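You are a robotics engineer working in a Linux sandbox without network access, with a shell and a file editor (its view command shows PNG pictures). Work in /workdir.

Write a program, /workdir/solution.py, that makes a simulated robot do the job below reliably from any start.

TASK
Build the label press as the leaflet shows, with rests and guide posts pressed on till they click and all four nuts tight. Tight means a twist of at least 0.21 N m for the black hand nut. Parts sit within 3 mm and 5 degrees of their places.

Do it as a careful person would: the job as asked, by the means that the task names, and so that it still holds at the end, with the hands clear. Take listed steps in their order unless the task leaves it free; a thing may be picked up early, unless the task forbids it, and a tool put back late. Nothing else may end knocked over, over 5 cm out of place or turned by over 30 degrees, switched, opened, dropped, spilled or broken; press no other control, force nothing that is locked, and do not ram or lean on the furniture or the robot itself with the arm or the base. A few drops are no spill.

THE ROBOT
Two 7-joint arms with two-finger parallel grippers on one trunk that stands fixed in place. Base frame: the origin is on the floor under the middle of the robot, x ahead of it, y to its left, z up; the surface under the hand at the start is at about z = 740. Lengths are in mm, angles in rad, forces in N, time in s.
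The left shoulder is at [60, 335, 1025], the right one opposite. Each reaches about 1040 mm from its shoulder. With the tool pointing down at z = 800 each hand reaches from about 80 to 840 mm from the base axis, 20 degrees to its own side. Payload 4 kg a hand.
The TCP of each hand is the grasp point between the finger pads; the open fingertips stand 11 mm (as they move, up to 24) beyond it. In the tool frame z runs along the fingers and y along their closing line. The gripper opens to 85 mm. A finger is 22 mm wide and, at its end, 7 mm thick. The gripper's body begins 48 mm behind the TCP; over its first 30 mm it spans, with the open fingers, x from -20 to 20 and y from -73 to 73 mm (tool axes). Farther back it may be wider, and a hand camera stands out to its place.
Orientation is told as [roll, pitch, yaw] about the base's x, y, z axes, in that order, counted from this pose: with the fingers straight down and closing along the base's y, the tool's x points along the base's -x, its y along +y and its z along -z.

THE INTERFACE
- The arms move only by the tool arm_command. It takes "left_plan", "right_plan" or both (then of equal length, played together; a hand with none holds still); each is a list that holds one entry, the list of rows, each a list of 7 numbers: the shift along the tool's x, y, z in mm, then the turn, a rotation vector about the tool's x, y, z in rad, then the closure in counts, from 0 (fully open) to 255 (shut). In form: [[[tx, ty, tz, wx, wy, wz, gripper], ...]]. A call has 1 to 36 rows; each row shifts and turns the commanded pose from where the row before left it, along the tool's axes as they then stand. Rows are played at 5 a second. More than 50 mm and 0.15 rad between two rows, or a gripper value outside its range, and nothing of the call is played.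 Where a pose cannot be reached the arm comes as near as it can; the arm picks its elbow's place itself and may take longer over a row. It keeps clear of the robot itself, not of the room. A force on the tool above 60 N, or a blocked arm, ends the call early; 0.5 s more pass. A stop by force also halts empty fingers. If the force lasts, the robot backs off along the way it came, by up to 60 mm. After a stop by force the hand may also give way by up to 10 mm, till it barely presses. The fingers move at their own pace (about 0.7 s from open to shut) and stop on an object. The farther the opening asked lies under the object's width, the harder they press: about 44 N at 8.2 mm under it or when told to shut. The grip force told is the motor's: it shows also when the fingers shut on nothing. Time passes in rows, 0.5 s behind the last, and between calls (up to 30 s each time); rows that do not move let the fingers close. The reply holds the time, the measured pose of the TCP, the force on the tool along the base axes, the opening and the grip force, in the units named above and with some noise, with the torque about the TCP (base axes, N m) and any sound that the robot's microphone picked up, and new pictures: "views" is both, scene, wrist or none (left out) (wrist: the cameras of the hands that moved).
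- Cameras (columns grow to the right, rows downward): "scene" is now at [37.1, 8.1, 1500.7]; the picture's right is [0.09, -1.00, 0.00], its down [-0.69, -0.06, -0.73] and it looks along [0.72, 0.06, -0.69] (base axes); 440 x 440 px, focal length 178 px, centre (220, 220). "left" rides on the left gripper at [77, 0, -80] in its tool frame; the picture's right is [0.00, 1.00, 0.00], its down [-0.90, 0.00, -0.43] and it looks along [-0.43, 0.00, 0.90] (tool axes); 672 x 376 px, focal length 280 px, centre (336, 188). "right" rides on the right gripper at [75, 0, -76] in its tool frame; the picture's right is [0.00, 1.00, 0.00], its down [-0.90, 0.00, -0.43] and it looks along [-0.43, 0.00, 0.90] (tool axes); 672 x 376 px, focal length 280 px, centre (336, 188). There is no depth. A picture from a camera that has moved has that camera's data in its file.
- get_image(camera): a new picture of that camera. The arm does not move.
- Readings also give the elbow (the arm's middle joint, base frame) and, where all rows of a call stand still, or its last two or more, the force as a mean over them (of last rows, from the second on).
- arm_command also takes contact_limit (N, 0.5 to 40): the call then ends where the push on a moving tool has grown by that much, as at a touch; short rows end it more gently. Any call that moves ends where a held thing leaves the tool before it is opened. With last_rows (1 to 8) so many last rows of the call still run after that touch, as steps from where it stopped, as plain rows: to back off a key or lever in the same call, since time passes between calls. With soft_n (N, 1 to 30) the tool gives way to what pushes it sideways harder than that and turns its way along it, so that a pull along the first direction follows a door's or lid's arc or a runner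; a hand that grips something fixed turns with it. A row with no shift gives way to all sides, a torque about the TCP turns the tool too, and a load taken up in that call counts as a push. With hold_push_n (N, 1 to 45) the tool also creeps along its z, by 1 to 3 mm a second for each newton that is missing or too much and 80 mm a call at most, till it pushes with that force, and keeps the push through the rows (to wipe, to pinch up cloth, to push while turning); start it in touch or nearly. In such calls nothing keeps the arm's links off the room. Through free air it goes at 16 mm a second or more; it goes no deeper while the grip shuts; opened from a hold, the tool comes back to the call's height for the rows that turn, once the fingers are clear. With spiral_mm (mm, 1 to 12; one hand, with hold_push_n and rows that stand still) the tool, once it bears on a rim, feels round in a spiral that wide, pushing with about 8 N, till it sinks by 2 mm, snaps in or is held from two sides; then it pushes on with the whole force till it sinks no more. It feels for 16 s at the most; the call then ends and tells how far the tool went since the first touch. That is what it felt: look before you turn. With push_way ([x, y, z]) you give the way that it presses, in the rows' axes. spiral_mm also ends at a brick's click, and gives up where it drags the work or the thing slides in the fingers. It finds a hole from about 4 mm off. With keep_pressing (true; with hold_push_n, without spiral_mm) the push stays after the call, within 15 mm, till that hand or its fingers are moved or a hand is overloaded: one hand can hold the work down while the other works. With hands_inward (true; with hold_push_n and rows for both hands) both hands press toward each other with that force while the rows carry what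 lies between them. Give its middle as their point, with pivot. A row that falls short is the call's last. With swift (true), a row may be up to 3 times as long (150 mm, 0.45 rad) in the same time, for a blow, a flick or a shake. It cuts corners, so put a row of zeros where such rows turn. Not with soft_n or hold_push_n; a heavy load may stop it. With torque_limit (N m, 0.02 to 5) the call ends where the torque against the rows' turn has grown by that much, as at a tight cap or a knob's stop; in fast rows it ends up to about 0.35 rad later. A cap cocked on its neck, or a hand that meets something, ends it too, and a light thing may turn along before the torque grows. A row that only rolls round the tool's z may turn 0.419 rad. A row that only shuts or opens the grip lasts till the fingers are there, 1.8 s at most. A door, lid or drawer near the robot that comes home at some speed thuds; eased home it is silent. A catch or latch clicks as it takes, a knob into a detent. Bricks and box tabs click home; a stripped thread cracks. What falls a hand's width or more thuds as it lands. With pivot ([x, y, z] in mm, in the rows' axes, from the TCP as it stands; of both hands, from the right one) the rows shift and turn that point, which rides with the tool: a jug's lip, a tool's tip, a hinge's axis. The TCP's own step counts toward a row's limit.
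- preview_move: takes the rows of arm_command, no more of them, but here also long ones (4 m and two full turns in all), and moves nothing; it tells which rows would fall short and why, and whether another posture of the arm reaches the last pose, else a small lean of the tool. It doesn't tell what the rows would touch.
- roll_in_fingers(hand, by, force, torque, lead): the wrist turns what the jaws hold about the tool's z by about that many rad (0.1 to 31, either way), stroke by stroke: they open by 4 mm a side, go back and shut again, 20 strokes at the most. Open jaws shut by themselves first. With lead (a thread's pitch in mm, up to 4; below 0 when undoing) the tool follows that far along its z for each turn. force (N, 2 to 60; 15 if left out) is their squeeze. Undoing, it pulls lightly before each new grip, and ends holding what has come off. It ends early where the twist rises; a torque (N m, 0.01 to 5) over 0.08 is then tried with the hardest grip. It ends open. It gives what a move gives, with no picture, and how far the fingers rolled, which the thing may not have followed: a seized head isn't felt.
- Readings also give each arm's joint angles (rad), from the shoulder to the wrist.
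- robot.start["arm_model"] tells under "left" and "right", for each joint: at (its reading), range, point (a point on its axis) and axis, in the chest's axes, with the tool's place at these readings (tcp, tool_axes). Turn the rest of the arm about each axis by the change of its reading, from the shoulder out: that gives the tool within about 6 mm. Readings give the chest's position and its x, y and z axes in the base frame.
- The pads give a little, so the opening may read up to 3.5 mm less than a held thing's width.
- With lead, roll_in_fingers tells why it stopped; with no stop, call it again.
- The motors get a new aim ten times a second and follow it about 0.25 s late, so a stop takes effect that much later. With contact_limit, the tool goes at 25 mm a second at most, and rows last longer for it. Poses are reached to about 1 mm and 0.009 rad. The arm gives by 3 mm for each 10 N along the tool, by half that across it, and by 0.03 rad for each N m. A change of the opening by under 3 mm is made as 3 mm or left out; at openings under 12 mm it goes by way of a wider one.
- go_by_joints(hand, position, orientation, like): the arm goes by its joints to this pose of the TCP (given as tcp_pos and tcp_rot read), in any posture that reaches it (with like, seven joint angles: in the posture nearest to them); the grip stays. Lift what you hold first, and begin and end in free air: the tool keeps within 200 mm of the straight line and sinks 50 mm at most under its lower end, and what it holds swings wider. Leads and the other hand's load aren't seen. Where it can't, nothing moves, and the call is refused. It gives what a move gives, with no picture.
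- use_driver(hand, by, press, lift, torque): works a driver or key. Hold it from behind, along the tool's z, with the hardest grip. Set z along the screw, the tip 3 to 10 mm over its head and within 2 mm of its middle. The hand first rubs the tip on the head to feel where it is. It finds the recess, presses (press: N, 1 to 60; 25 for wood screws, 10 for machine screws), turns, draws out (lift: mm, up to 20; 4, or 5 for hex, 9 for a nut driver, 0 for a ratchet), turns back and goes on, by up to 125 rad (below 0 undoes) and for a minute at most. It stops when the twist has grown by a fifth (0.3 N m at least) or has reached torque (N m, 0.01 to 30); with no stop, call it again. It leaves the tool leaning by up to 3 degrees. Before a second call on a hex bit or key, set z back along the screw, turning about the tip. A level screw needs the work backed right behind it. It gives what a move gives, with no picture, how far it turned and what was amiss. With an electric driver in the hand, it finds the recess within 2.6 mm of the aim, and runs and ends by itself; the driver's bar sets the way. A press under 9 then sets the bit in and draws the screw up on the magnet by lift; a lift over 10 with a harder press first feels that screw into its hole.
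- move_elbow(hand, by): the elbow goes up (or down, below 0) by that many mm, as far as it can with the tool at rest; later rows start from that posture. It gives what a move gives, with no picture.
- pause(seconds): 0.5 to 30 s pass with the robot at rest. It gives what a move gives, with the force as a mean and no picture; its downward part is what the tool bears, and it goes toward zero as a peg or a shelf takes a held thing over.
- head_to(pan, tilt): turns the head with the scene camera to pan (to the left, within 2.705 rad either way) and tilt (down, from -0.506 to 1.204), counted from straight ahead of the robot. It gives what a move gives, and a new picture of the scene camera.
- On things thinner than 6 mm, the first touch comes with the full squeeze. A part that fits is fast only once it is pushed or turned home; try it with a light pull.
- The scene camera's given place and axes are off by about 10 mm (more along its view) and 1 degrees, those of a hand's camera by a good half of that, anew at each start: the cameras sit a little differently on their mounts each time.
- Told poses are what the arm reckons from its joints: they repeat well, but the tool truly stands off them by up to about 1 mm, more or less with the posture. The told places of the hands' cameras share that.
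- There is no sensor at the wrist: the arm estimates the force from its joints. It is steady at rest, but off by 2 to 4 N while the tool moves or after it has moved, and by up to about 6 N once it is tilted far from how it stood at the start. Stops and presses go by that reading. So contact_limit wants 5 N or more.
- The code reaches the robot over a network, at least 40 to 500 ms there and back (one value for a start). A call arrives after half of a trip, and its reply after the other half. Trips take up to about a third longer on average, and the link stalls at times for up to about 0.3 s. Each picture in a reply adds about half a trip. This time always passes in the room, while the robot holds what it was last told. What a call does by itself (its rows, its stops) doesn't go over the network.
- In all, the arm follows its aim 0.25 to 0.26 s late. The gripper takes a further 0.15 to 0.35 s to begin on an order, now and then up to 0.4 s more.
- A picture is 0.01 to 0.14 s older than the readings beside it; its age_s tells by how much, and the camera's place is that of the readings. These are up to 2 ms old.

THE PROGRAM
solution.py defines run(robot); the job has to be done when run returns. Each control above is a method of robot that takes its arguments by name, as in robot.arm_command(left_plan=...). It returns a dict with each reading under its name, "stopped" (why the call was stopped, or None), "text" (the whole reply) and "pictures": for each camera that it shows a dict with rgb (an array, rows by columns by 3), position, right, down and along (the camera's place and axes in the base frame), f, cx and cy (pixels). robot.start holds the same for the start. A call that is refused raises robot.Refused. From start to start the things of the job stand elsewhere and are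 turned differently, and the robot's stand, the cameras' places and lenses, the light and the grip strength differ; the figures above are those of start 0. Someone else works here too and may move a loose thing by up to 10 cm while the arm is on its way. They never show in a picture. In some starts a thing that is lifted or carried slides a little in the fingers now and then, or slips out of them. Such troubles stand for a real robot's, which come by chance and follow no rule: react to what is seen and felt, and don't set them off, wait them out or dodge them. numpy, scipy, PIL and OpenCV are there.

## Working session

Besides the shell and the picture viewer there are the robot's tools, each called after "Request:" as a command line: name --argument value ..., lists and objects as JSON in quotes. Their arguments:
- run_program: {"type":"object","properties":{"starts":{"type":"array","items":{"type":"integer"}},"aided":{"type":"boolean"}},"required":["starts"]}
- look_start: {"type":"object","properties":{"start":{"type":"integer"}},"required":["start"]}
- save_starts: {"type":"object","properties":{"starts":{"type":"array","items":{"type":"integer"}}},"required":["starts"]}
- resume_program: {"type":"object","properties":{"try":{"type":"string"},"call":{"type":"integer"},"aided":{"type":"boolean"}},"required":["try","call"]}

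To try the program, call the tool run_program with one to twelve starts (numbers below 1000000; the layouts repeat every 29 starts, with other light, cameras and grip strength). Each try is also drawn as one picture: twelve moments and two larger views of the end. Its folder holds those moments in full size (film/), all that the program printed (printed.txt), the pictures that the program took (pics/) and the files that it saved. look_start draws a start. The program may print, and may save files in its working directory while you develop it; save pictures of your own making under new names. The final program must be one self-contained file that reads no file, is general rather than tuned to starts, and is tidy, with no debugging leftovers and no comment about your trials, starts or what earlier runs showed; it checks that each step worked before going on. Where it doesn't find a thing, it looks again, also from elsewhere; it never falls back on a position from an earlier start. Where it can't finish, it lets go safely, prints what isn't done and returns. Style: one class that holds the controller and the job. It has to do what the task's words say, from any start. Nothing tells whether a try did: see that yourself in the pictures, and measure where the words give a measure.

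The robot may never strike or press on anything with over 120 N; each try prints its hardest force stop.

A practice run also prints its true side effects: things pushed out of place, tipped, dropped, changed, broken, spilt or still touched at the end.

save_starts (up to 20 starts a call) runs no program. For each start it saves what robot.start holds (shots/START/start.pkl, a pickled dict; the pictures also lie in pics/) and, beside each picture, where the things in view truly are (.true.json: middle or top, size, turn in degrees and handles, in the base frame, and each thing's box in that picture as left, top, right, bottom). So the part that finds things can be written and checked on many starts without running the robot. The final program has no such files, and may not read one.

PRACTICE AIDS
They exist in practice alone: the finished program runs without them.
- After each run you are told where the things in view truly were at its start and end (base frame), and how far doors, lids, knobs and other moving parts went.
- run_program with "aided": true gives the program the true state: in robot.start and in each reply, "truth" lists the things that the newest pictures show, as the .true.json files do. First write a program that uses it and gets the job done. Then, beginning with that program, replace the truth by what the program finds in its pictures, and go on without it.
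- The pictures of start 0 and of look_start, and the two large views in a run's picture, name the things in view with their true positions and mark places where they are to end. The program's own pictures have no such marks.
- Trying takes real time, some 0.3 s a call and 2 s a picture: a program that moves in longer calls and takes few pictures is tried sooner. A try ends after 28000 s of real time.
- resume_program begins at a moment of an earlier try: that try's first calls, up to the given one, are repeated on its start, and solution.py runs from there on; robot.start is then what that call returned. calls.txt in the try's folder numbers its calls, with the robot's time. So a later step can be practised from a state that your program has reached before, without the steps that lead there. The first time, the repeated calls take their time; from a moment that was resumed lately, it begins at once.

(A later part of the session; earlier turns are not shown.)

```bash
cd /workdir && cat src/h_1_look.py src/e_find.py
```

```text
    # ------------------------------------------------------------ looking

    def look(self, hand):
        picture = self.robot.get_image(camera=hand)["pictures"][hand]
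        told = camera_pose(picture)
        return SimpleNamespace(
            image=cv2.GaussianBlur(picture["rgb"].astype(np.float32), (0, 0), 0.6),
            f=picture["f"], centre=np.array([picture["cx"], picture["cy"]]) - 0.5, grain=4.0,
            told=told, camera=told @ self.offset[hand], tool=self.tool(hand),
            opening=self.opening(hand), tensor=None, masks=None)

    def look_at(self, hand, target, distance, heading=0.0, lean=LEAN):
        """Looks at the target with the hand's camera, or from as near to there as it can."""
        tool = tool_pose((0, 0, 0), heading, lean)
        tool = shifted(tool, target - carry(tool @ self.mount[hand], (0, 0, distance)))
        self.go_over(hand, within_reach(hand, at_least(tool, 848), REACH - 10))
        return self.look(hand)

    def look_round(self, point):
        """Close views of a point from above and from three sides."""
        hand = "left" if point[1] > 0 else "right"
        views = [self.look_at(hand, point, 220, bearing(hand, point) + rad(heading), rad(lean))
                 for heading, lean in ((0, 25), (-65, 55), (0, 0), (65, 55))]
        self.settle(hand)
        return views

    def loose(self, form=None):
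        return [part for part in self.parts
                if part.frame is not None and (form is None or part.form is form)]

    def fitted(self):
        return [part for part in self.parts if part.place is not None]

    def filled(self, place):
        return any(alike(part.place, place, 1, 1) for part in self.fitted())

    def missing(self):
        return [part for part in self.parts if part.frame is None and part.place is None
                and not (self.held and self.held.part is part)]

    def things(self, but=None):
        """The board and all the known parts, each as (shape, pose)."""
        poses = [(part, self.board @ part.place) for part in self.fitted()]
        poses += [(part, part.frame) for part in self.loose()]
        if self.held:
            poses.append((self.held.part, self.tool(self.held.hand) @ self.held.held))
        return [(BOARD, self.board)] + [(part.form, frame) for part, frame in poses
                                        if part is not but]

    def lose(self, part, frame, fallen=True):
        """Notes that a part is somewhere near the frame; a fallen one may lie in any way."""
        part.frame, part.last, part.fallen = None, frame[:3, 3], fallen

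    def take_in(self, view, wanted=None):
        """Brings the poses of the loose parts up to date; the wanted one has to show."""
        for part in self.loose():
            others = self.things(but=part)
            if part is wanted or shows_whole(view, part.form, part.frame, others):
                share, frame = confirm(view, part.form, part.frame, 7, others, 0.62)
                if share:
                    part.frame = frame
                elif part is wanted or colour_share(view, part.form, part.frame, others) < 0.15:
                    self.lose(part, part.frame, fallen=False)
        for form in PARTS:
            parts = [part for part in self.missing() if part.form is form and not part.fallen]
            for frame in detect(view, form, self.things()) if parts else ():
                if parts and not any(overlap((form, frame), thing) for thing in self.things()):
                    parts.pop(0).frame = frame

    def look_closely(self, part, point):
        """Makes out from several sides whether, and how, a missing part lies near a point."""
        frame = detect_fallen(self.look_round(point), part.form, point, self.things())
        if frame is not None:
            part.frame, part.fallen = frame, False

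    def find(self, part):
        """Looks for a missing part, first where it last was, then all over the table."""
        spots = np.array([(x, y, TABLE) for x in (620, 820) for y in range(-500, 501, 200)])
        if part.last is not None:
            spots = [part.last, *sorted(spots, key=lambda spot: norm(spot - part.last))]
        tried = []
        for closely, spot in product((True,) if part.fallen else (False, True), spots):
            hand = "left" if spot[1] > 0 else "right"
            view = self.look_at(hand, spot, 290, -0.4 * SIDE[hand] * closely)
            self.take_in(view)
            points = places_to_try(view, part.form, spot, self.things()) if closely else []
            for point in points + [spot] * (closely and spot is part.last):
                if part.frame is None and all(norm(point - other) > 25 for other in tried):
                    tried.append(point)
                    self.look_closely(part, point)
            if part.frame is not None:
                return
        raise RuntimeError(f"a {part.form.name} cannot be found")

    def calibrate(self, hand):
        """Finds the board, and from several views of it how the camera truly sits on the hand."""
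        side = SIDE[hand]
        for x, y in ((770, 0), (680, 0), (770, 150), (770, -150)):
            view = self.look_at(hand, (x, y, BOARD_TOP), 290, rad(-15) * side)
            board = detect_board(view)
            if board is not None:
                break
        else:
            raise RuntimeError("the board cannot be found")
        views, matches = [], []
        for ahead, distance, heading, lean in ((0, 0, 0, 0), (-30, 200, -70, 25), (0, 220, 20, 45),
                                               (-40, 190, -30, 8), (0, 190, -20, 30)):
            if distance:
                view = self.look_at(hand, board[:3, 3] + (ahead, 0, 0), distance,
                                    rad(heading) * side, rad(lean))
            frame, share, _ = sight_board(view, board, (-0.02, 0, 0.02))
            if share > 0.8:
                views.append(view)
                matches.append(match_edges(view, BOARD, frame, (), 1.5))
                self.offset[hand], board = solve_mount(views, matches, on_table(board))
        if len(views) < 3:
            raise RuntimeError(f"the {hand} camera could not be calibrated")
        self.board = self.board_home = on_table(board)

    def survey(self):
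        """Finds the board, the table's edge and the parts."""
        for hand in SIDE:
            self.settle(hand)
        for hand, side in SIDE.items():
            self.calibrate(hand)
            for x, y, heading in ((600, 60, -20), (620, 360, 0), (810, 330, 0)):
                view = self.look_at(hand, (x, y * side, TABLE), 290, rad(heading) * side)
                self.take_in(view)
                if x < 700:
                    self.edge = min(self.edge, table_edge(view))

    def see_board(self, view, others=(), reach=12):
        """The board's pose as this view shows it, with all that is fitted to it."""
        press = merged([(BOARD, np.zeros(3))]
                       + [(part.form, part.place[:3, 3]) for part in self.fitted()])
        spread = (3, 3, 1, 0.004, 0.004, 0.02)
        frame, share, count = fit([view], press, self.board, spread, others, (6, 4, 3, 2, 1.5))
        if share < 0.6:
            turned = [self.board @ flat(0, 0, 0, turn)
                      for turn in np.arange(-reach // 4, reach // 4 + 1) * 0.015]
            frame = search(view, press, turned, reach, others)
            frame, share, count = fit([view], press, frame, spread, others)
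        if share < 0.5 or count < 40:
            raise RuntimeError("the board is not where it was")
        self.board = on_table(frame)
        return frame

# ---------------------------------------------------------------- finding parts by colour

def colour_masks(view):
    """One mask for each colour of part, with the light's cast and level taken from the table."""
    if view.masks is None:
        r, g, b = np.moveaxis(view.image + 1, 2, 0)
        table = (r < 0.92 * g) & (r > 0.62 * g) & (b < 0.95 * g) & (b > 0.62 * g) & (g > 60)
        level = np.median(view.image[table], 0) if table.mean() > 0.01 else (120, 152, 117)
        r, g, b = 0.79 * r / level[0], g / level[1], 0.77 * b / level[2]
        grey = (np.abs(r / g - 1.02) < 0.13) & (np.abs(b / g - 0.98) < 0.16)
        yellow = (r > 0.85 * g) & (r < 1.7 * g) & (b < 0.62 * g) & (b < 0.5 * r) & (g > 0.25)
        masks = {
            "table": table,
            "brown": (r > 1.12 * g) & (r < 1.7 * g) & (b > 0.7 * g) & (g < 0.9) & (g > 0.15),
            "wood": (r > 1.1 * g) & (r < 1.6 * g) & (b < 0.8 * g) & (b > 0.35 * g) & (g > 0.45),
            "steel": grey & (g > 0.45),
            "white": grey & (g > 0.8),
            "yellow": yellow,
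            "brass": yellow | ((r > 0.9 * g) & (b < 1.1 * g) & (g > 0.9)),
            "blue": (b > 1.25 * g) & (b > 1.6 * r),
            "red": (r > 1.9 * g) & (r > 0.15),
            "black": ((grey & (g < 0.75)) | (np.maximum(r, g) < 0.3)) & (r < 1.22 * b),
        }
        view.masks = {name: mask.astype(np.float32) for name, mask in masks.items()}
        enclosed = cv2.morphologyEx(view.masks["black"], cv2.MORPH_CLOSE, np.ones((23, 23)))
        view.masks["black"][yellow & (enclosed > 0)] = 1          # a nut's brass middle
    return view.masks


def colour_share(view, form, frame, others=(), colour=None):
    """How much of what should show of a shape has this colour, or else its own."""
    points = surface_of(body_of(form))
    points = points[~hidden(form, points, carry(inverse(frame), view.camera[:3, 3]))]
    points = carry(frame, points)
    points = points[in_sight(view, points, others)]
    if not len(points):
        return 0.0
    return pick_up(colour_masks(view)[colour or form.colour], project(view, points)[None]).mean()


def lookalikes(view, form, things):
    """The pieces of the things that show in a shape's colour."""
    return [(piece, frame) for other, frame in things for piece in pieces_of(other)
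            if other.colour == form.colour
            or colour_share(view, piece, frame, colour=form.colour) > 0.6]


def colour_peaks(view, form, level, others, count):
    """Poses on a level at which a shape's footprint covers its colour, best first."""
    size = radius_of(form)
    cell = max(1.5, size / 30)
    x0, x1, y0, y1 = TABLE_AREA
    grid = np.stack(np.meshgrid(np.arange(x0 - 50, x1, cell), np.arange(y0, y1, cell), [level],
                                indexing="ij"), -1)[:, :, 0]
    pixels = project(view, grid)
    inside = ((pixels > 0) & (pixels < view.image.shape[1::-1])).all(2)
    if not inside.any():
        return []
    window = np.ix_(inside.any(1), inside.any(0))
    grid, pixels, inside = grid[window], pixels[window], inside[window]
    colour = pick_up(colour_masks(view)[form.colour], pixels) * (inside & (grid[..., 0] > x0))
    coloured = colour > 0
    colour[coloured] *= in_sight(view, grid[coloured], others)
    ticks = np.arange(-int(size / cell) - 3, int(size / cell) + 4) * cell
    below = np.stack(np.meshgrid(ticks, ticks, [-100], indexing="ij"), -1).reshape(-1, 3)
    yaws = np.arange(0, min(form.period, np.pi) - 0.01, ROUND if size < 40 else rad(6))
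    scores = []
    for yaw in yaws:
        core = hidden(body_of(form), carry(flat(0, 0, 0, -yaw), below),
                      np.array([0, 0, 1e6]), slack=0).astype(np.float32).reshape(len(ticks), -1)
        rim = cv2.dilate(core, np.ones((7, 7))) - core
        scores.append(cv2.filter2D(colour, -1, core / core.sum() - 0.6 * rim / rim.sum(),
                                   borderType=cv2.BORDER_CONSTANT))
    score, best = np.max(scores, 0), np.argmax(scores, 0)
    peaks = []
    while len(peaks) < count and score.max() > 0.25:
        at = np.unravel_index(score.argmax(), score.shape)
        peaks.append(flat(*grid[at], yaws[best[at]]))
        score[norm(grid - grid[at]) < max(12, 0.3 * size)] = 0
    return peaks


def refit(view, form, frame, reach, others=()):
    """A part at rest, looked for within reach mm of the frame; gives what fit gives."""
    about = pose(frame[:3, 3])
    step = 0 if form.period == ROUND and abs(frame[2, 2]) > 0.99 else 1.5 / radius_of(form)
    turns = np.arange(-3, 4) * step if step else [0]
    frames = [about @ flat(0, 0, 0, turn) @ inverse(about) @ frame for turn in turns]
    frame = search(view, form, frames, reach, others)
    return fit([view], form, frame, (3, 3, 0.2, 0, 0, step), others, about=pose(frame[:3, 3]))


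def shows_whole(view, form, frame, others=()):
    """Whether a part would lie within the picture, near enough and mostly uncovered."""
    pixels, eye = project(view, carry(frame, form.edges[:, :3])), view.camera[:3, 3]
    points = carry(frame, inside_of(form))
    points = points[points[:, 2] >= np.median(points[:, 2])][::5]
    return (((pixels > 2) & (pixels < np.array(view.image.shape[1::-1]) - 3)).all()
            and norm(frame[:2, 3] - eye[:2]) < eye[2] - frame[2, 3]
            and in_sight(view, points, others).mean() > 0.7)


def confirm(view, form, frame, reach, others=(), least=0.75):
    """The share of a part's edges that show near the frame (0 if it isn't there), and its pose."""
    frame, share, _ = refit(view, form, frame, reach, others)
    there = (share > least and shows_whole(view, form, frame, others)
             and (share > 0.9 or colour_share(view, form, frame, others) > 0.2))
    return share * there, frame


def detect(view, form, others=()):
    """The poses of the parts of a kind that the view shows upright on the table, best first."""
    found = [confirm(view, form, peak @ flat(0, 0, -form.face, turn), 6 + 0.15 * radius_of(form),
                     others)
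             for peak in colour_peaks(view, form, TABLE + form.face, others, form.count + 3)
             for turn in ((0, np.pi) if form.period > np.pi else (0,))]
    return [frame for share, frame in sorted(found, key=lambda item: -item[0]) if share]


def stray_colour(view, form, things):
    """The mask of a shape's colour without the hand and the known parts of its kind.
    It counts half where some other known thing has that colour."""
    mask = colour_masks(view)[form.colour].copy()
    points = on_level(view, np.c_[columns, rows], TABLE)
    new = in_sight(view, points, [thing for thing in things if thing[0] is form])
    mask[rows, columns] = (new * (points[:, 0] > TABLE_AREA[0])
                           * (0.5 + 0.5 * in_sight(view, points, lookalikes(view, form, things))))
    return cv2.GaussianBlur(cv2.morphologyEx(mask, cv2.MORPH_CLOSE, np.ones((5, 5))), (0, 0), 1.5)


def places_to_try(view, form, spot, things):
    """Points around a spot at which a part that has fallen may lie, the nearest first."""
    peaks = colour_peaks(view, form, TABLE + 10, lookalikes(view, form, things), 40)
    points = [peak[:3, 3] for peak in peaks if norm(peak[:2, 3] - spot[:2]) < 150
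              and peak[0, 3] < 900 + radius_of(form)]
    return sorted(points[:3], key=lambda point: norm(point - spot))


def likely_poses(views, form, near, things):
    """Poses of any tilt near a place that suit a shape's colour and edges, best first.
    A swarm of random poses is shaken less and less, while the worse ones are dropped."""
    masks = [stray_colour(view, form, things) for view in views]
    chance, count, middle = np.random.default_rng(0), 20000, middle_of(form)
    body = chance.choice(inside_of(form), 60) - middle
    ground = cv2.erode(height_map(things), np.ones((5, 5)))
    edges = chance.choice(form.edges, 80, False, form.edges[:, 7] / form.edges[:, 7].sum())

    def worth(places, turns, with_edges):
        axes, places = turns.transpose(0, 2, 1), places[:, None]
        points, total = body @ axes + places, 0
        for view, mask in zip(views, masks):
            total += pick_up(mask, project(view, points)).mean(1)
            if with_edges:
                eyes = ((view.camera[:3, 3] - places) @ turns + middle).repeat(len(edges), 1)
                behind = hidden(form, np.tile(edges[:, :3], (len(turns), 1)), np.vstack(eyes))
                match = edge_match(view, (edges[:, :3] - middle) @ axes + places,
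                                   edges[:, 3:6] @ axes)
                total += 1.5 * (~behind.reshape(match.shape) * (match - 0.1)).mean(1)
        return total / len(views) - 0.5 * np.maximum(depths_in(ground, points), 0).mean(1)

    def shaken(turns, by):
        return Rotation.from_rotvec(chance.normal(0, by, (len(turns), 3))).as_matrix() @ turns

    places = chance.uniform((-50, -50, 0), (50, 50, 90), (count, 3)) + (*near[:2], TABLE)
    tilts = chance.choice((0.1, 3 if form.tumbles else 0.4), (count, 1))
    turns = shaken(shaken(np.tile(np.eye(3), (count, 1, 1)), tilts), (0, 0, 10))
    for with_edges, steps, keeps in ((False, (10, 2), (3000, 500)), (True, (3, 0.4), (500, 40))):
        scores = worth(places, turns, with_edges)
        for step, keep in zip(np.geomspace(*steps, 40), np.geomspace(*keeps, 40)):
            best = np.argsort(-scores)[:int(keep)]
            places, turns, scores = places[best], turns[best], scores[best]
            new_places = places + chance.normal(0, step / 2, places.shape)
            new_turns = shaken(turns, step / radius_of(form))
            new_scores = worth(new_places, new_turns, with_edges)
            gain = new_scores > scores
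            places[gain], turns[gain] = new_places[gain], new_turns[gain]
            scores[gain] = new_scores[gain]
    return [pose(places[i], turns[i]) @ pose(-middle)
            for i in np.argsort(-scores) if scores[i] > 0.3]


def levelled(form, frame):
    """The nearest pose in which a part lies flat on one of its faces."""
    up = frame[2, :3]
    on_its_side = form.period == ROUND and abs(up[2]) < 0.7
    face = up * ((1, 1, 0) if on_its_side else np.abs(up) == np.abs(up).max())
    axis = np.cross(face / norm(face), up)
    return about_point(frame, middle_of(form), axis / np.sinc(np.arcsin(norm(axis)) / np.pi))


def detect_fallen(views, form, near, things):
    """The pose of a part that lies in any way near a place, or None."""
    middle, size, starts, found = middle_of(form), radius_of(form), [], []
    turns = [(0, 0, 0), (0, 0, 2)]
    if form.tumbles:
        turns = [(0, 0, 0), (2, 0, 0), (1, 0, 0), (-1, 0, 0), (0, 1, 0), (0, -1, 0)]
    for rough in likely_poses(views, form, near, things):
        if len(starts) < 48 and not any(alike(rough, start, 2, 2 / size) for start in starts):
            starts += [about_point(start, middle, QUARTER * np.array(turn))
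                       for start in (rough, levelled(form, rough)) for turn in turns]
    for start in starts:
        frame, share, count = fit(views, form, start, (5, 5, 5, *[4 / size] * 3), things,
                                  about=pose(carry(start, middle)))
        if (share > 0.7 and lowest(form, frame) > TABLE - 5
                and not any(overlap((form, frame), thing) for thing in things)):
            found.append(((share - 0.6) * count * (1 + 0.02 * frame[2, 2]), frame))
    if not found:
        return None
    frame = max(found, key=lambda item: item[0])[1]
    if alike(frame, levelled(form, frame), 1e3, 1.5 / size):
        frame = levelled(form, frame)
    gap = min((lowest(form, frame) - level for level in (TABLE, BOARD_TOP)), key=abs)
    return raised(frame, -gap) if -5 < gap < 3 else frame


def table_edge(view):
    """The x at which the table begins."""
    x, y = view.camera[0, 3] + np.arange(-150, 0), view.camera[1, 3] + np.arange(-250, 251, 5)
    grid = np.stack(np.meshgrid(x, y, [TABLE], indexing="ij"), -1)[:, :, 0]
    share = pick_up(colour_masks(view)["table"], project(view, grid)).mean(1)
    return x[np.nonzero(share < 0.15 * share.max())[0].max(initial=0)]


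def on_table(board):
    return flat(*board[:2, 3], BOARD_TOP, yaw_of(board))


def sight_board(view, guess, turns):
    """The board near the guess, as a camera shows it whose pose is only roughly known."""
    frames = [shifted(guess, (0, 0, z)) @ flat(0, 0, 0, turn)
              for z in range(-20, 21, 5) for turn in turns]
    frame = search(view, BOARD, frames, 20)
    return fit([view], BOARD, frame, (5, 5, 5, 0.02, 0.02, 0.02), (), (5, 4, 3, 2, 1.5))


def detect_board(view):
    """The board's pose, or None."""
    for peak in colour_peaks(view, BOARD, BOARD_TOP, (), 2):
        for quarters in (0, 2, 1, 3):
            frame, share, count = sight_board(view, peak @ flat(0, 0, 0, quarters * QUARTER),
                                              np.arange(-4, 5) * 0.02)
            if share > 0.8 and count > 150:
                return on_table(frame)
    return None
```

```bash
cd /workdir && cat src/g_ctl.py src/c_parts.py; cat dev.py | head -60; cat t_slip.py
```

```text
# ---------------------------------------------------------------- the controller and the job

FINGERS_DOWN = np.diag([-1.0, 1.0, -1.0])
SHORT = "fell short"


class PressBuilder:
    """Drives the two arms and builds the press. A loose part has a frame, a fitted one a place
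    on the board, a missing one neither. What does not work out raises RuntimeError."""

    def __init__(self, robot):
        self.robot = robot
        self.reading = robot.start
        self.aim = {hand: self.tool(hand) for hand in SIDE}
        self.closure = {hand: 0.0 for hand in SIDE}
        self.mount = {hand: inverse(self.tool(hand)) @ camera_pose(robot.start["pictures"][hand])
                      for hand in SIDE}
        self.offset = {hand: np.eye(4) for hand in SIDE}
        self.board = self.board_home = None
        self.edge = np.inf
        self.parts = [SimpleNamespace(form=form, frame=None, place=None, last=None, fallen=False)
                      for form in PARTS for _ in range(form.count)]
        self.held = None
        self.clicked = False

    # ------------------------------------------------------------ moving

    def tool(self, hand):
        turn = Rotation.from_euler("xyz", self.reading[hand + "_tcp_rot"]).as_matrix()
        return pose(self.reading[hand + "_tcp_pos"], turn @ FINGERS_DOWN)

    def opening(self, hand):
        return self.reading[hand + "_opening"]

    def call(self, control, **arguments):
        """Works a control; gives why it stopped early, or an empty text."""
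        self.reading = getattr(self.robot, control)(**arguments)
        self.clicked |= bool(re.search(r"heard:.*(snap|click)", self.reading["text"]))
        return self.reading["stopped"] or ""

    def play(self, ways, **options):
        """Takes each hand through its tool poses, one a row; gives why it stopped early."""
        stopped = ""
        for first in range(0, max(len(poses) for poses in ways.values()), 36):
            plans = {}
            for hand, poses in ways.items():
                poses = [self.aim[hand], *poses[first:first + 36]]
                steps = [inverse(a) @ b for a, b in zip(poses, poses[1:])]
                plans[hand + "_plan"] = [[[*step[:3, 3].tolist(), *turn_of(step).tolist(),
                                           self.closure[hand]] for step in steps]]
            stopped = self.call("arm_command", **plans, **options)
            for hand, poses in ways.items():
                self.aim[hand] = poses[first:first + 36][-1]
                if not alike(self.tool(hand), self.aim[hand], 15, 0.1):
                    stopped = stopped or SHORT
            if stopped:
                self.aim.update({hand: self.tool(hand) for hand in ways})
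            if self.held and ("left the tool" in stopped or not self.grips(self.held)):
                plan, self.held = self.held, None
                self.lose(plan.part, self.tool(plan.hand) @ plan.held)
                raise RuntimeError(f"the {plan.part.form.name} slipped out of the fingers")
            if stopped:
                break
        return stopped

    def move(self, hand, *goals, step=42.0, **options):
        poses = [self.aim[hand]]
        for goal in goals:
            poses += way(poses[-1], goal, step)
        poses = [within_reach(hand, tool) for tool in poses[1:] + poses[-1:]]
        return self.play({hand: poses}, **options)

    def touch(self, hand, goal, limit, step=1.5):
        """Goes toward the goal till it meets that force; gives the height that is left."""
        self.aim[hand] = self.tool(hand)
        self.move(hand, goal, step=step, contact_limit=limit)
        return self.tool(hand)[2, 3] - goal[2, 3]

    def travel(self, hand, goal):
        """Goes up clear of everything, across, and down to the goal. If the arm falls short,
        it tries once more from its usual posture."""
        for again in (False, True):
            if again:
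                self.settle(hand)
            stopped = self.move(hand, at_least(self.aim[hand], 870), at_least(goal, 870), goal)
            if not stopped:
                return
            if stopped != SHORT:
                raise RuntimeError(f"the {hand} arm met something on its way")

    def set_jaws(self, hand, opening):
        self.closure[hand] = closure_for(opening)
        self.play({hand: [self.aim[hand]]})

    def home(self, hand):
        return tool_pose((490, 530 * SIDE[hand], 980), 0, LEAN)

    def park(self, *hands):
        for hand in hands:
            if not alike(self.aim[hand], self.home(hand), 30, 0.2):
                self.travel(hand, self.home(hand))

    def go_over(self, hand, goal):
        """Brings an empty hand to the goal, open, with the other one out of the way."""
        self.park(*(other for other in SIDE if other != hand))
        self.closure[hand] = 0.0
        self.travel(hand, goal)

    def settle(self, hand):
        """Takes the arm home in its usual posture, with the camera riding on top of the hand."""
        goal = self.home(hand)
        if self.aim[hand][2, 3] < 950:
            self.move(hand, at_least(self.aim[hand], 900), goal)
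        angles = Rotation.from_matrix(goal[:3, :3] @ FINGERS_DOWN).as_euler("xyz")
        self.call("go_by_joints", hand=hand, position=goal[:3, 3].tolist(),
                  orientation=angles.tolist(), like=[0, 0.4, 0, 1.8, 0, 0.5, 0])
        self.aim[hand] = self.tool(hand)

# ---------------------------------------------------------------- the press and its parts
# Each part's frame: x toward the back of the press, y to the left, z up from its underside.
# The board's frame lies in its top face. A grip is (x, y, z of the fingers' lowest corner,
# heading, width); "period" is the turn about z after which a part is the same again.

TABLE = 740.0
BOARD_TOP = TABLE + 25.5
TABLE_AREA = (512.0, 1000.0, -645.0, 645.0)
QUARTER = np.pi / 2
ROUND = rad(15)


def board_shape():
    edges = [rectangle(-119.6, 119.6, -134.6, 134.6, 0, wall=-25.5, step=6),
             rectangle(-119.6, 119.6, -134.6, 134.6, -25.5, weight=0.5, wall=25.5, step=6),
             rectangle(-60.5, 0.5, -52.5, 52.5, 0, painted=True),
             rectangle(53, 63, -80, 80, 14, weight=0.5)]
    rods = []
    for side in (-1, 1):
        edges += [circle(-95, side * 60, 0, 11.3, painted=True),
                  circle(-70, side * 105.5, 0, 11.3, painted=True)]
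        for x, y, radius, height in ((-30, 35, 4, 6.5), (-95, 60, 4, 6.5), (-70, 105.5, 5, 14),
                                     (64, 112, 4, 31.5), (106, 112, 4, 45.5)):
            rods.append((x, side * y, radius, 0, height))
            edges.append(circle(x, side * y, height, radius - 0.5, weight=0.3, count=12))
    boxes = [(-120, 120, -135, 135, TABLE - BOARD_TOP, 0), (53, 63, -80, 80, 0, 14)]
    return shape(edges, boxes, rods, name="press board", colour="brown", count=1,
                 face=0.0, period=2 * np.pi)


def slab_shape(x, y, height, holes, groove=None, **facts):
    """A block with two through holes; groove is the level of the face that has one."""
    edges = [uprights(-x, x, -y, y, 0, height, weight=0.4)]
    for z in (0, height):
        spans = ((-x, -5.2), (5.2, x)) if z == groove else ((-x, x),)
        edges += [rectangle(*span, -y, y, z, wall=height - 2 * z, step=2.5, most=26)
                  for span in spans]
        edges += [circle(*hole, z, 4.5, wall=height - 2 * z) for hole in holes]
    return shape(edges, [(-x, x, -y, y, 0, height)], face=height, period=np.pi, **facts)


def round_shape(body, stubs=(), rings=(), **facts):
    """The body and the stubs on its ends are (radius, z0, z1); rings are (z, radius, weight)."""
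    radius, z0, z1 = body
    edges = [circle(0, 0, z0, radius, weight=0.6, wall=z1 - z0, count=32),
             circle(0, 0, z1, radius, wall=z0 - z1, count=32)]
    edges += [circle(0, 0, z, r, weight=weight, count=32) for z, r, weight in rings]
    return shape(edges, rods=[(0, 0, *rod) for rod in (body, *stubs)], outlined=[(0, 0, *body)],
                 body=shape(rods=(0, 0, *body)), face=z1, period=ROUND, **facts)


def bar_shape():
    edges = [rectangle(-21, 21, -100, 100, 10, most=36)]
    boxes, rods = [(-21, 21, -100, 100, 0, 10), (8, 16, -124, 124, 1, 9)], []
    for side in (-1, 1):
        edges += [circle(-5, side * 55, 36, 3.4, count=16)]
        edges += [line((x, side * 103, 5), (x, side * 122, 5), weight=0.25) for x in (8, 16)]
        rods.append((-5, side * 55, 4, 10, 36))
    grips = [(-5, side * 55, 12.5, heading, 8) for side in (-1, 1) for heading in (0, np.pi)]
    return shape(edges, boxes, rods, name="hinge bar", colour="steel", count=1, face=10.0,
                 body=shape(boxes=boxes[0]), period=2 * np.pi, tumbles=False, grips=grips)


def screen_shape():
    edges = [rectangle(-75.7, 75.7, -95, 95, 17, step=5), rectangle(-56, 56, -75, 75, 17, step=5),
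             rectangle(60.3, 109.9, -74.7, 74.7, 17.8, step=5)]
    edges += [circle(95.9, side * 55, 17.8, 4.5) for side in (-1, 1)]
    wood = [(-75.7, -56, -95, 95, 0, 17), (56, 75.7, -95, 95, 0, 17),
            (-75.7, 75.7, 75, 95, 0, 17), (-75.7, 75.7, -95, -75, 0, 17)]
    grips = [(25, side * 85, 3.5, heading, 20) for side in (-1, 1) for heading in (0, np.pi)]
    boxes = wood + [(60.3, 109.9, -75, 75, 15, 17.8), (-56, 56, -75, 75, -0.2, 0.4)]
    return shape(edges, boxes, name="printing screen", colour="wood", body=shape(boxes=wood),
                 count=1, face=17.0, period=2 * np.pi, tumbles=False, grips=grips)


BOARD = board_shape()
BAR = bar_shape()
SCREEN = screen_shape()
PLATEN = slab_shape(28, 50, 9, [(0, -35), (0, 35)], name="white platen", colour="white", count=1,
                    grips=[(0, 0, 1.8, QUARTER, 56)])
STRIP = slab_shape(9.5, 74.8, 9.3, [(0, -55), (0, 55)], name="brass strip", colour="brass", count=1,
                   grips=[(0, 0, 1.8, QUARTER, 19)])
BLOCK = slab_shape(33, 11, 20, [(-21, 0), (21, 0)], groove=20, name="blue bearing block",
                   colour="blue", count=2, grips=[(-3, 0, 2.5, 0, 22), (0, 0, 2.5, QUARTER, 66)])
TOP = slab_shape(33, 11, 14, [(-21, 0), (21, 0)], groove=0, name="yellow bearing top",
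                 colour="yellow", count=2, grips=[(19, 0, 2, 0, 22), (0, 0, 2, QUARTER, 66)])
REST = round_shape((9, 0, 11.6), (), [(0, 4.7, 1)], name="red rubber rest", colour="red", count=2,
                   clicks=True, grips=[(0, 0, 2, 0, 18)])
POST = round_shape((9.5, 0, 25), [(4.5, 25, 30)], [(30, 4.5, 0.4), (0, 5.2, 1)],
                   name="white guide post", colour="white", count=2,
                   clicks=True, grips=[(0, 0, 4, 0, 19), (-7, 0, 4, 0, 19)])
NUT = round_shape((14.8, 4.5, 15.5), [(8.3, 0, 4.5)],
                  [(15.5, 7.5, 1), (15.5, 4.3, 1), (0, 8.3, 1), (0, 4.5, 1)],
                  name="black hand nut", colour="black", count=4, grips=[(0, 0, 3, 0, 29.5)])
PARTS = (SCREEN, BAR, PLATEN, STRIP, BLOCK, TOP, NUT, POST, REST)

# The leaflet's steps: the part, its place on the board, and the height over that place at
# which it first meets its pins or studs.
STEPS = (
    (PLATEN, (-30, 0, 0), 6.5),
    (REST, (-95, 60, 0), 6.5), (REST, (-95, -60, 0), 6.5),
    (POST, (-70, 105.5, 0), 14), (POST, (-70, -105.5, 0), 14),
    (BLOCK, (85, 112, 0), 45.5), (BLOCK, (85, -112, 0), 45.5),
    (BAR, (73, 0, 14), 8),
    (TOP, (85, 112, 20), 25.5), (TOP, (85, -112, 20), 25.5),
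    (NUT, (106, -112, 34), 11.5), (NUT, (106, 112, 34), 11.5),
    (SCREEN, (-27.9, 0, 12.3), 26),
    (STRIP, (68, 0, 30), 20.5),
    (NUT, (68, -55, 39.5), 11.5), (NUT, (68, 55, 39.5), 11.5),
)


import pickle,os
for f in ['a_geom','b_shapes','c_parts','d_fit','e_find']:
    if os.path.exists(f'/workdir/src/{f}.py'): exec(compile(open(f'/workdir/src/{f}.py').read(),f,'exec'))
np.set_printoptions(precision=2,suppress=True,linewidth=170)
R0=np.diag([-1.,1.,-1.])
def campose(pic):
    R=np.array([pic['right'],pic['down'],pic['along']]).T; u,_,vt=np.linalg.svd(R); return pose(pic['position'],u@vt)
def toolpose(last,hand): return pose(last[hand+'_tcp_pos'],Rotation.from_euler('xyz',last[hand+'_tcp_rot']).as_matrix()@R0)
def mount(hand,start=0):
    st=pickle.load(open(f'/workdir/shots/{start}/start.pkl','rb')); return inverse(toolpose(st,hand))@campose(st['pictures'][hand])
def mkview(pic,last,hand,fix=np.eye(4)):
    R=np.array([pic['right'],pic['down'],pic['along']]).T; u,_,vt=np.linalg.svd(R)
    told=pose(pic['position'],u@vt)
    tool=toolpose(last,hand) if hand+'_tcp_pos' in last else told@inverse(mount(hand))
    return SimpleNamespace(rgb=pic['rgb'],image=cv2.GaussianBlur(pic['rgb'].astype(np.float32),(0,0),0.6),told=told,camera=told@fix,f=pic['f'],centre=np.array([pic['cx'],pic['cy']])-0.5,tool=tool,opening=last.get(hand+'_opening',85),grain=4.0,hand=hand,tensor=None,masks=None)
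def lv(d,n,hand,fix=np.eye(4)):
    p=pickle.load(open(f'/workdir/runs/{d}/pic_{n}.pkl','rb')); return mkview(p['pic'],p['last'],hand,fix)
def draw(view,items,sc=2,others=(),crop=None,grip=False):
    im=cv2.resize(np.ascontiguousarray(view.rgb[...,::-1]),None,fx=sc,fy=sc,interpolation=cv2.INTER_CUBIC)
    allp=[]
    for form,frame in items:
        m=match_edges(view,form,frame,others,1.5)
        if not len(m.points): continue
        px=project(view,carry(frame,m.points)); allp.append(px)
        for p,w,o in zip(px,m.weights,m.offsets):
            cv2.circle(im,tuple(((p+0.5)*sc*16-8).astype(int)),16,(255,0,255) if w>0 and abs(o)<1 else (0,0,255),-1,cv2.LINE_AA,4)
    if grip:
        for b in gripper_shape(view.opening).boxes[1:]:
            e=np.vstack([rectangle(*b[:4],b[4],step=1),rectangle(*b[:4],b[5],step=1),uprights(*b,step=1)])
            for p in project(view,carry(view.tool,e[:,:3])):
                if abs(p).max()<2000: cv2.circle(im,tuple(((p+0.5)*sc).astype(int)),0,(0,255,255),-1)
    if crop and allp:
        p=np.vstack(allp)*sc; c=(p.min(0)+p.max(0))/2; r=max(p.max(0)-p.min(0))/2+15
        M=np.array([[crop/2/r,0,crop/2-c[0]*crop/2/r],[0,crop/2/r,crop/2-c[1]*crop/2/r]])
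        im=cv2.warpAffine(im,M,(crop,crop),flags=cv2.INTER_LINEAR)
    elif crop: im=np.zeros((crop,crop,3),np.uint8)
    return im
def sheet(ims,cols,name='/workdir/v/a.png'):
    ims=list(ims)
    while len(ims)%cols: ims.append(ims[0]*0)
    cv2.imwrite(name,np.vstack([np.hstack(ims[i:i+cols]) for i in range(0,len(ims),cols)]))
_line=line
def frozen(build):
    """keeps the sample counts of the first build"""
    counts=[]
    def run(D):
        global line
        i=[0]
        def ln(a,b,weight=1.0,painted=False,step=3.0):
            if i[0]>=len(counts): counts.append(len(_line(a,b,weight,painted,step)))
            n=counts[i[0]]; i[0]+=1
            return _line(a,b,weight,painted,norm(np.array(b,float)-a)/n)
        line=ln
        try: return build(D)
        finally: line=_line
    return run

import glob,json
def views_of(run):
    d=f'/workdir/runs/{run}'
import inspect as _insp
class Slippy(Dev):
    """lets go of the carried part at a random row"""
    P=0.45; rng=None; streak=0
    def call(self,control,**k):
        if self.reading['time_s']>5200 and not getattr(self,'late',0): self.late=1; raise ValueError('late')
        if self.rng is None: self.rng=np.random.default_rng(int(abs(self.reading['left_tcp_pos'][0]*977+self.reading['right_tcp_pos'][1]*131+SEED*7919)))
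        fn=[f.function for f in _insp.stack(0)[1:5]]
        if self.held and 'bring' in fn and 'put_down' not in fn and control=='arm_command':
            if self.streak<1 and self.rng.random()<self.P:
                self.streak+=1
                h=self.held.hand; rows=[list(r) for r in k[h+'_plan'][0]]
                i=int(self.rng.integers(1,len(rows))); rows=rows[:i+3]
                for r in rows[i:]: r[6]=closure_for(self.held.width+10)
                self.note('INJECT',self.held.part.form.name,'row',i,'of',len(k[h+'_plan'][0]))
                super().call(control,**{h+'_plan':[rows]}); self.closure[h]=closure_for(self.held.width+10)
                return 'the held thing left the tool'
            self.streak=0
        return super().call(control,**k)
    def attempt(self,step):
        seen=[]
        def guarded():
            try: step()
            except RuntimeError as e:
                if 'slipped' not in str(e) and str(e) in seen: raise KeyError(str(e))
                seen.append(str(e)); raise
        try: super().attempt(guarded)
        except (KeyError,RuntimeError) as e:
            self.say('GIVEN UP',e); self.clear_hands()
            raise
    def tighten(self,plan,tool):
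        if FAST:
            self.held=None; self.call("roll_in_fingers",hand=plan.hand,by=4,lead=1.25,torque=0.3); self.aim[plan.hand]=self.tool(plan.hand); self.closure[plan.hand]=closure_for(self.opening(plan.hand))
            self.play({plan.hand:[raised(self.aim[plan.hand],z) for z in (10,40,70)]}); self.settle(plan.hand); self.travel(plan.hand,raised(tool,60)); return True
        return super().tighten(plan,tool)
SEED=0; FAST=False
def run(robot):
    dev(robot,cls=Slippy).go()
```

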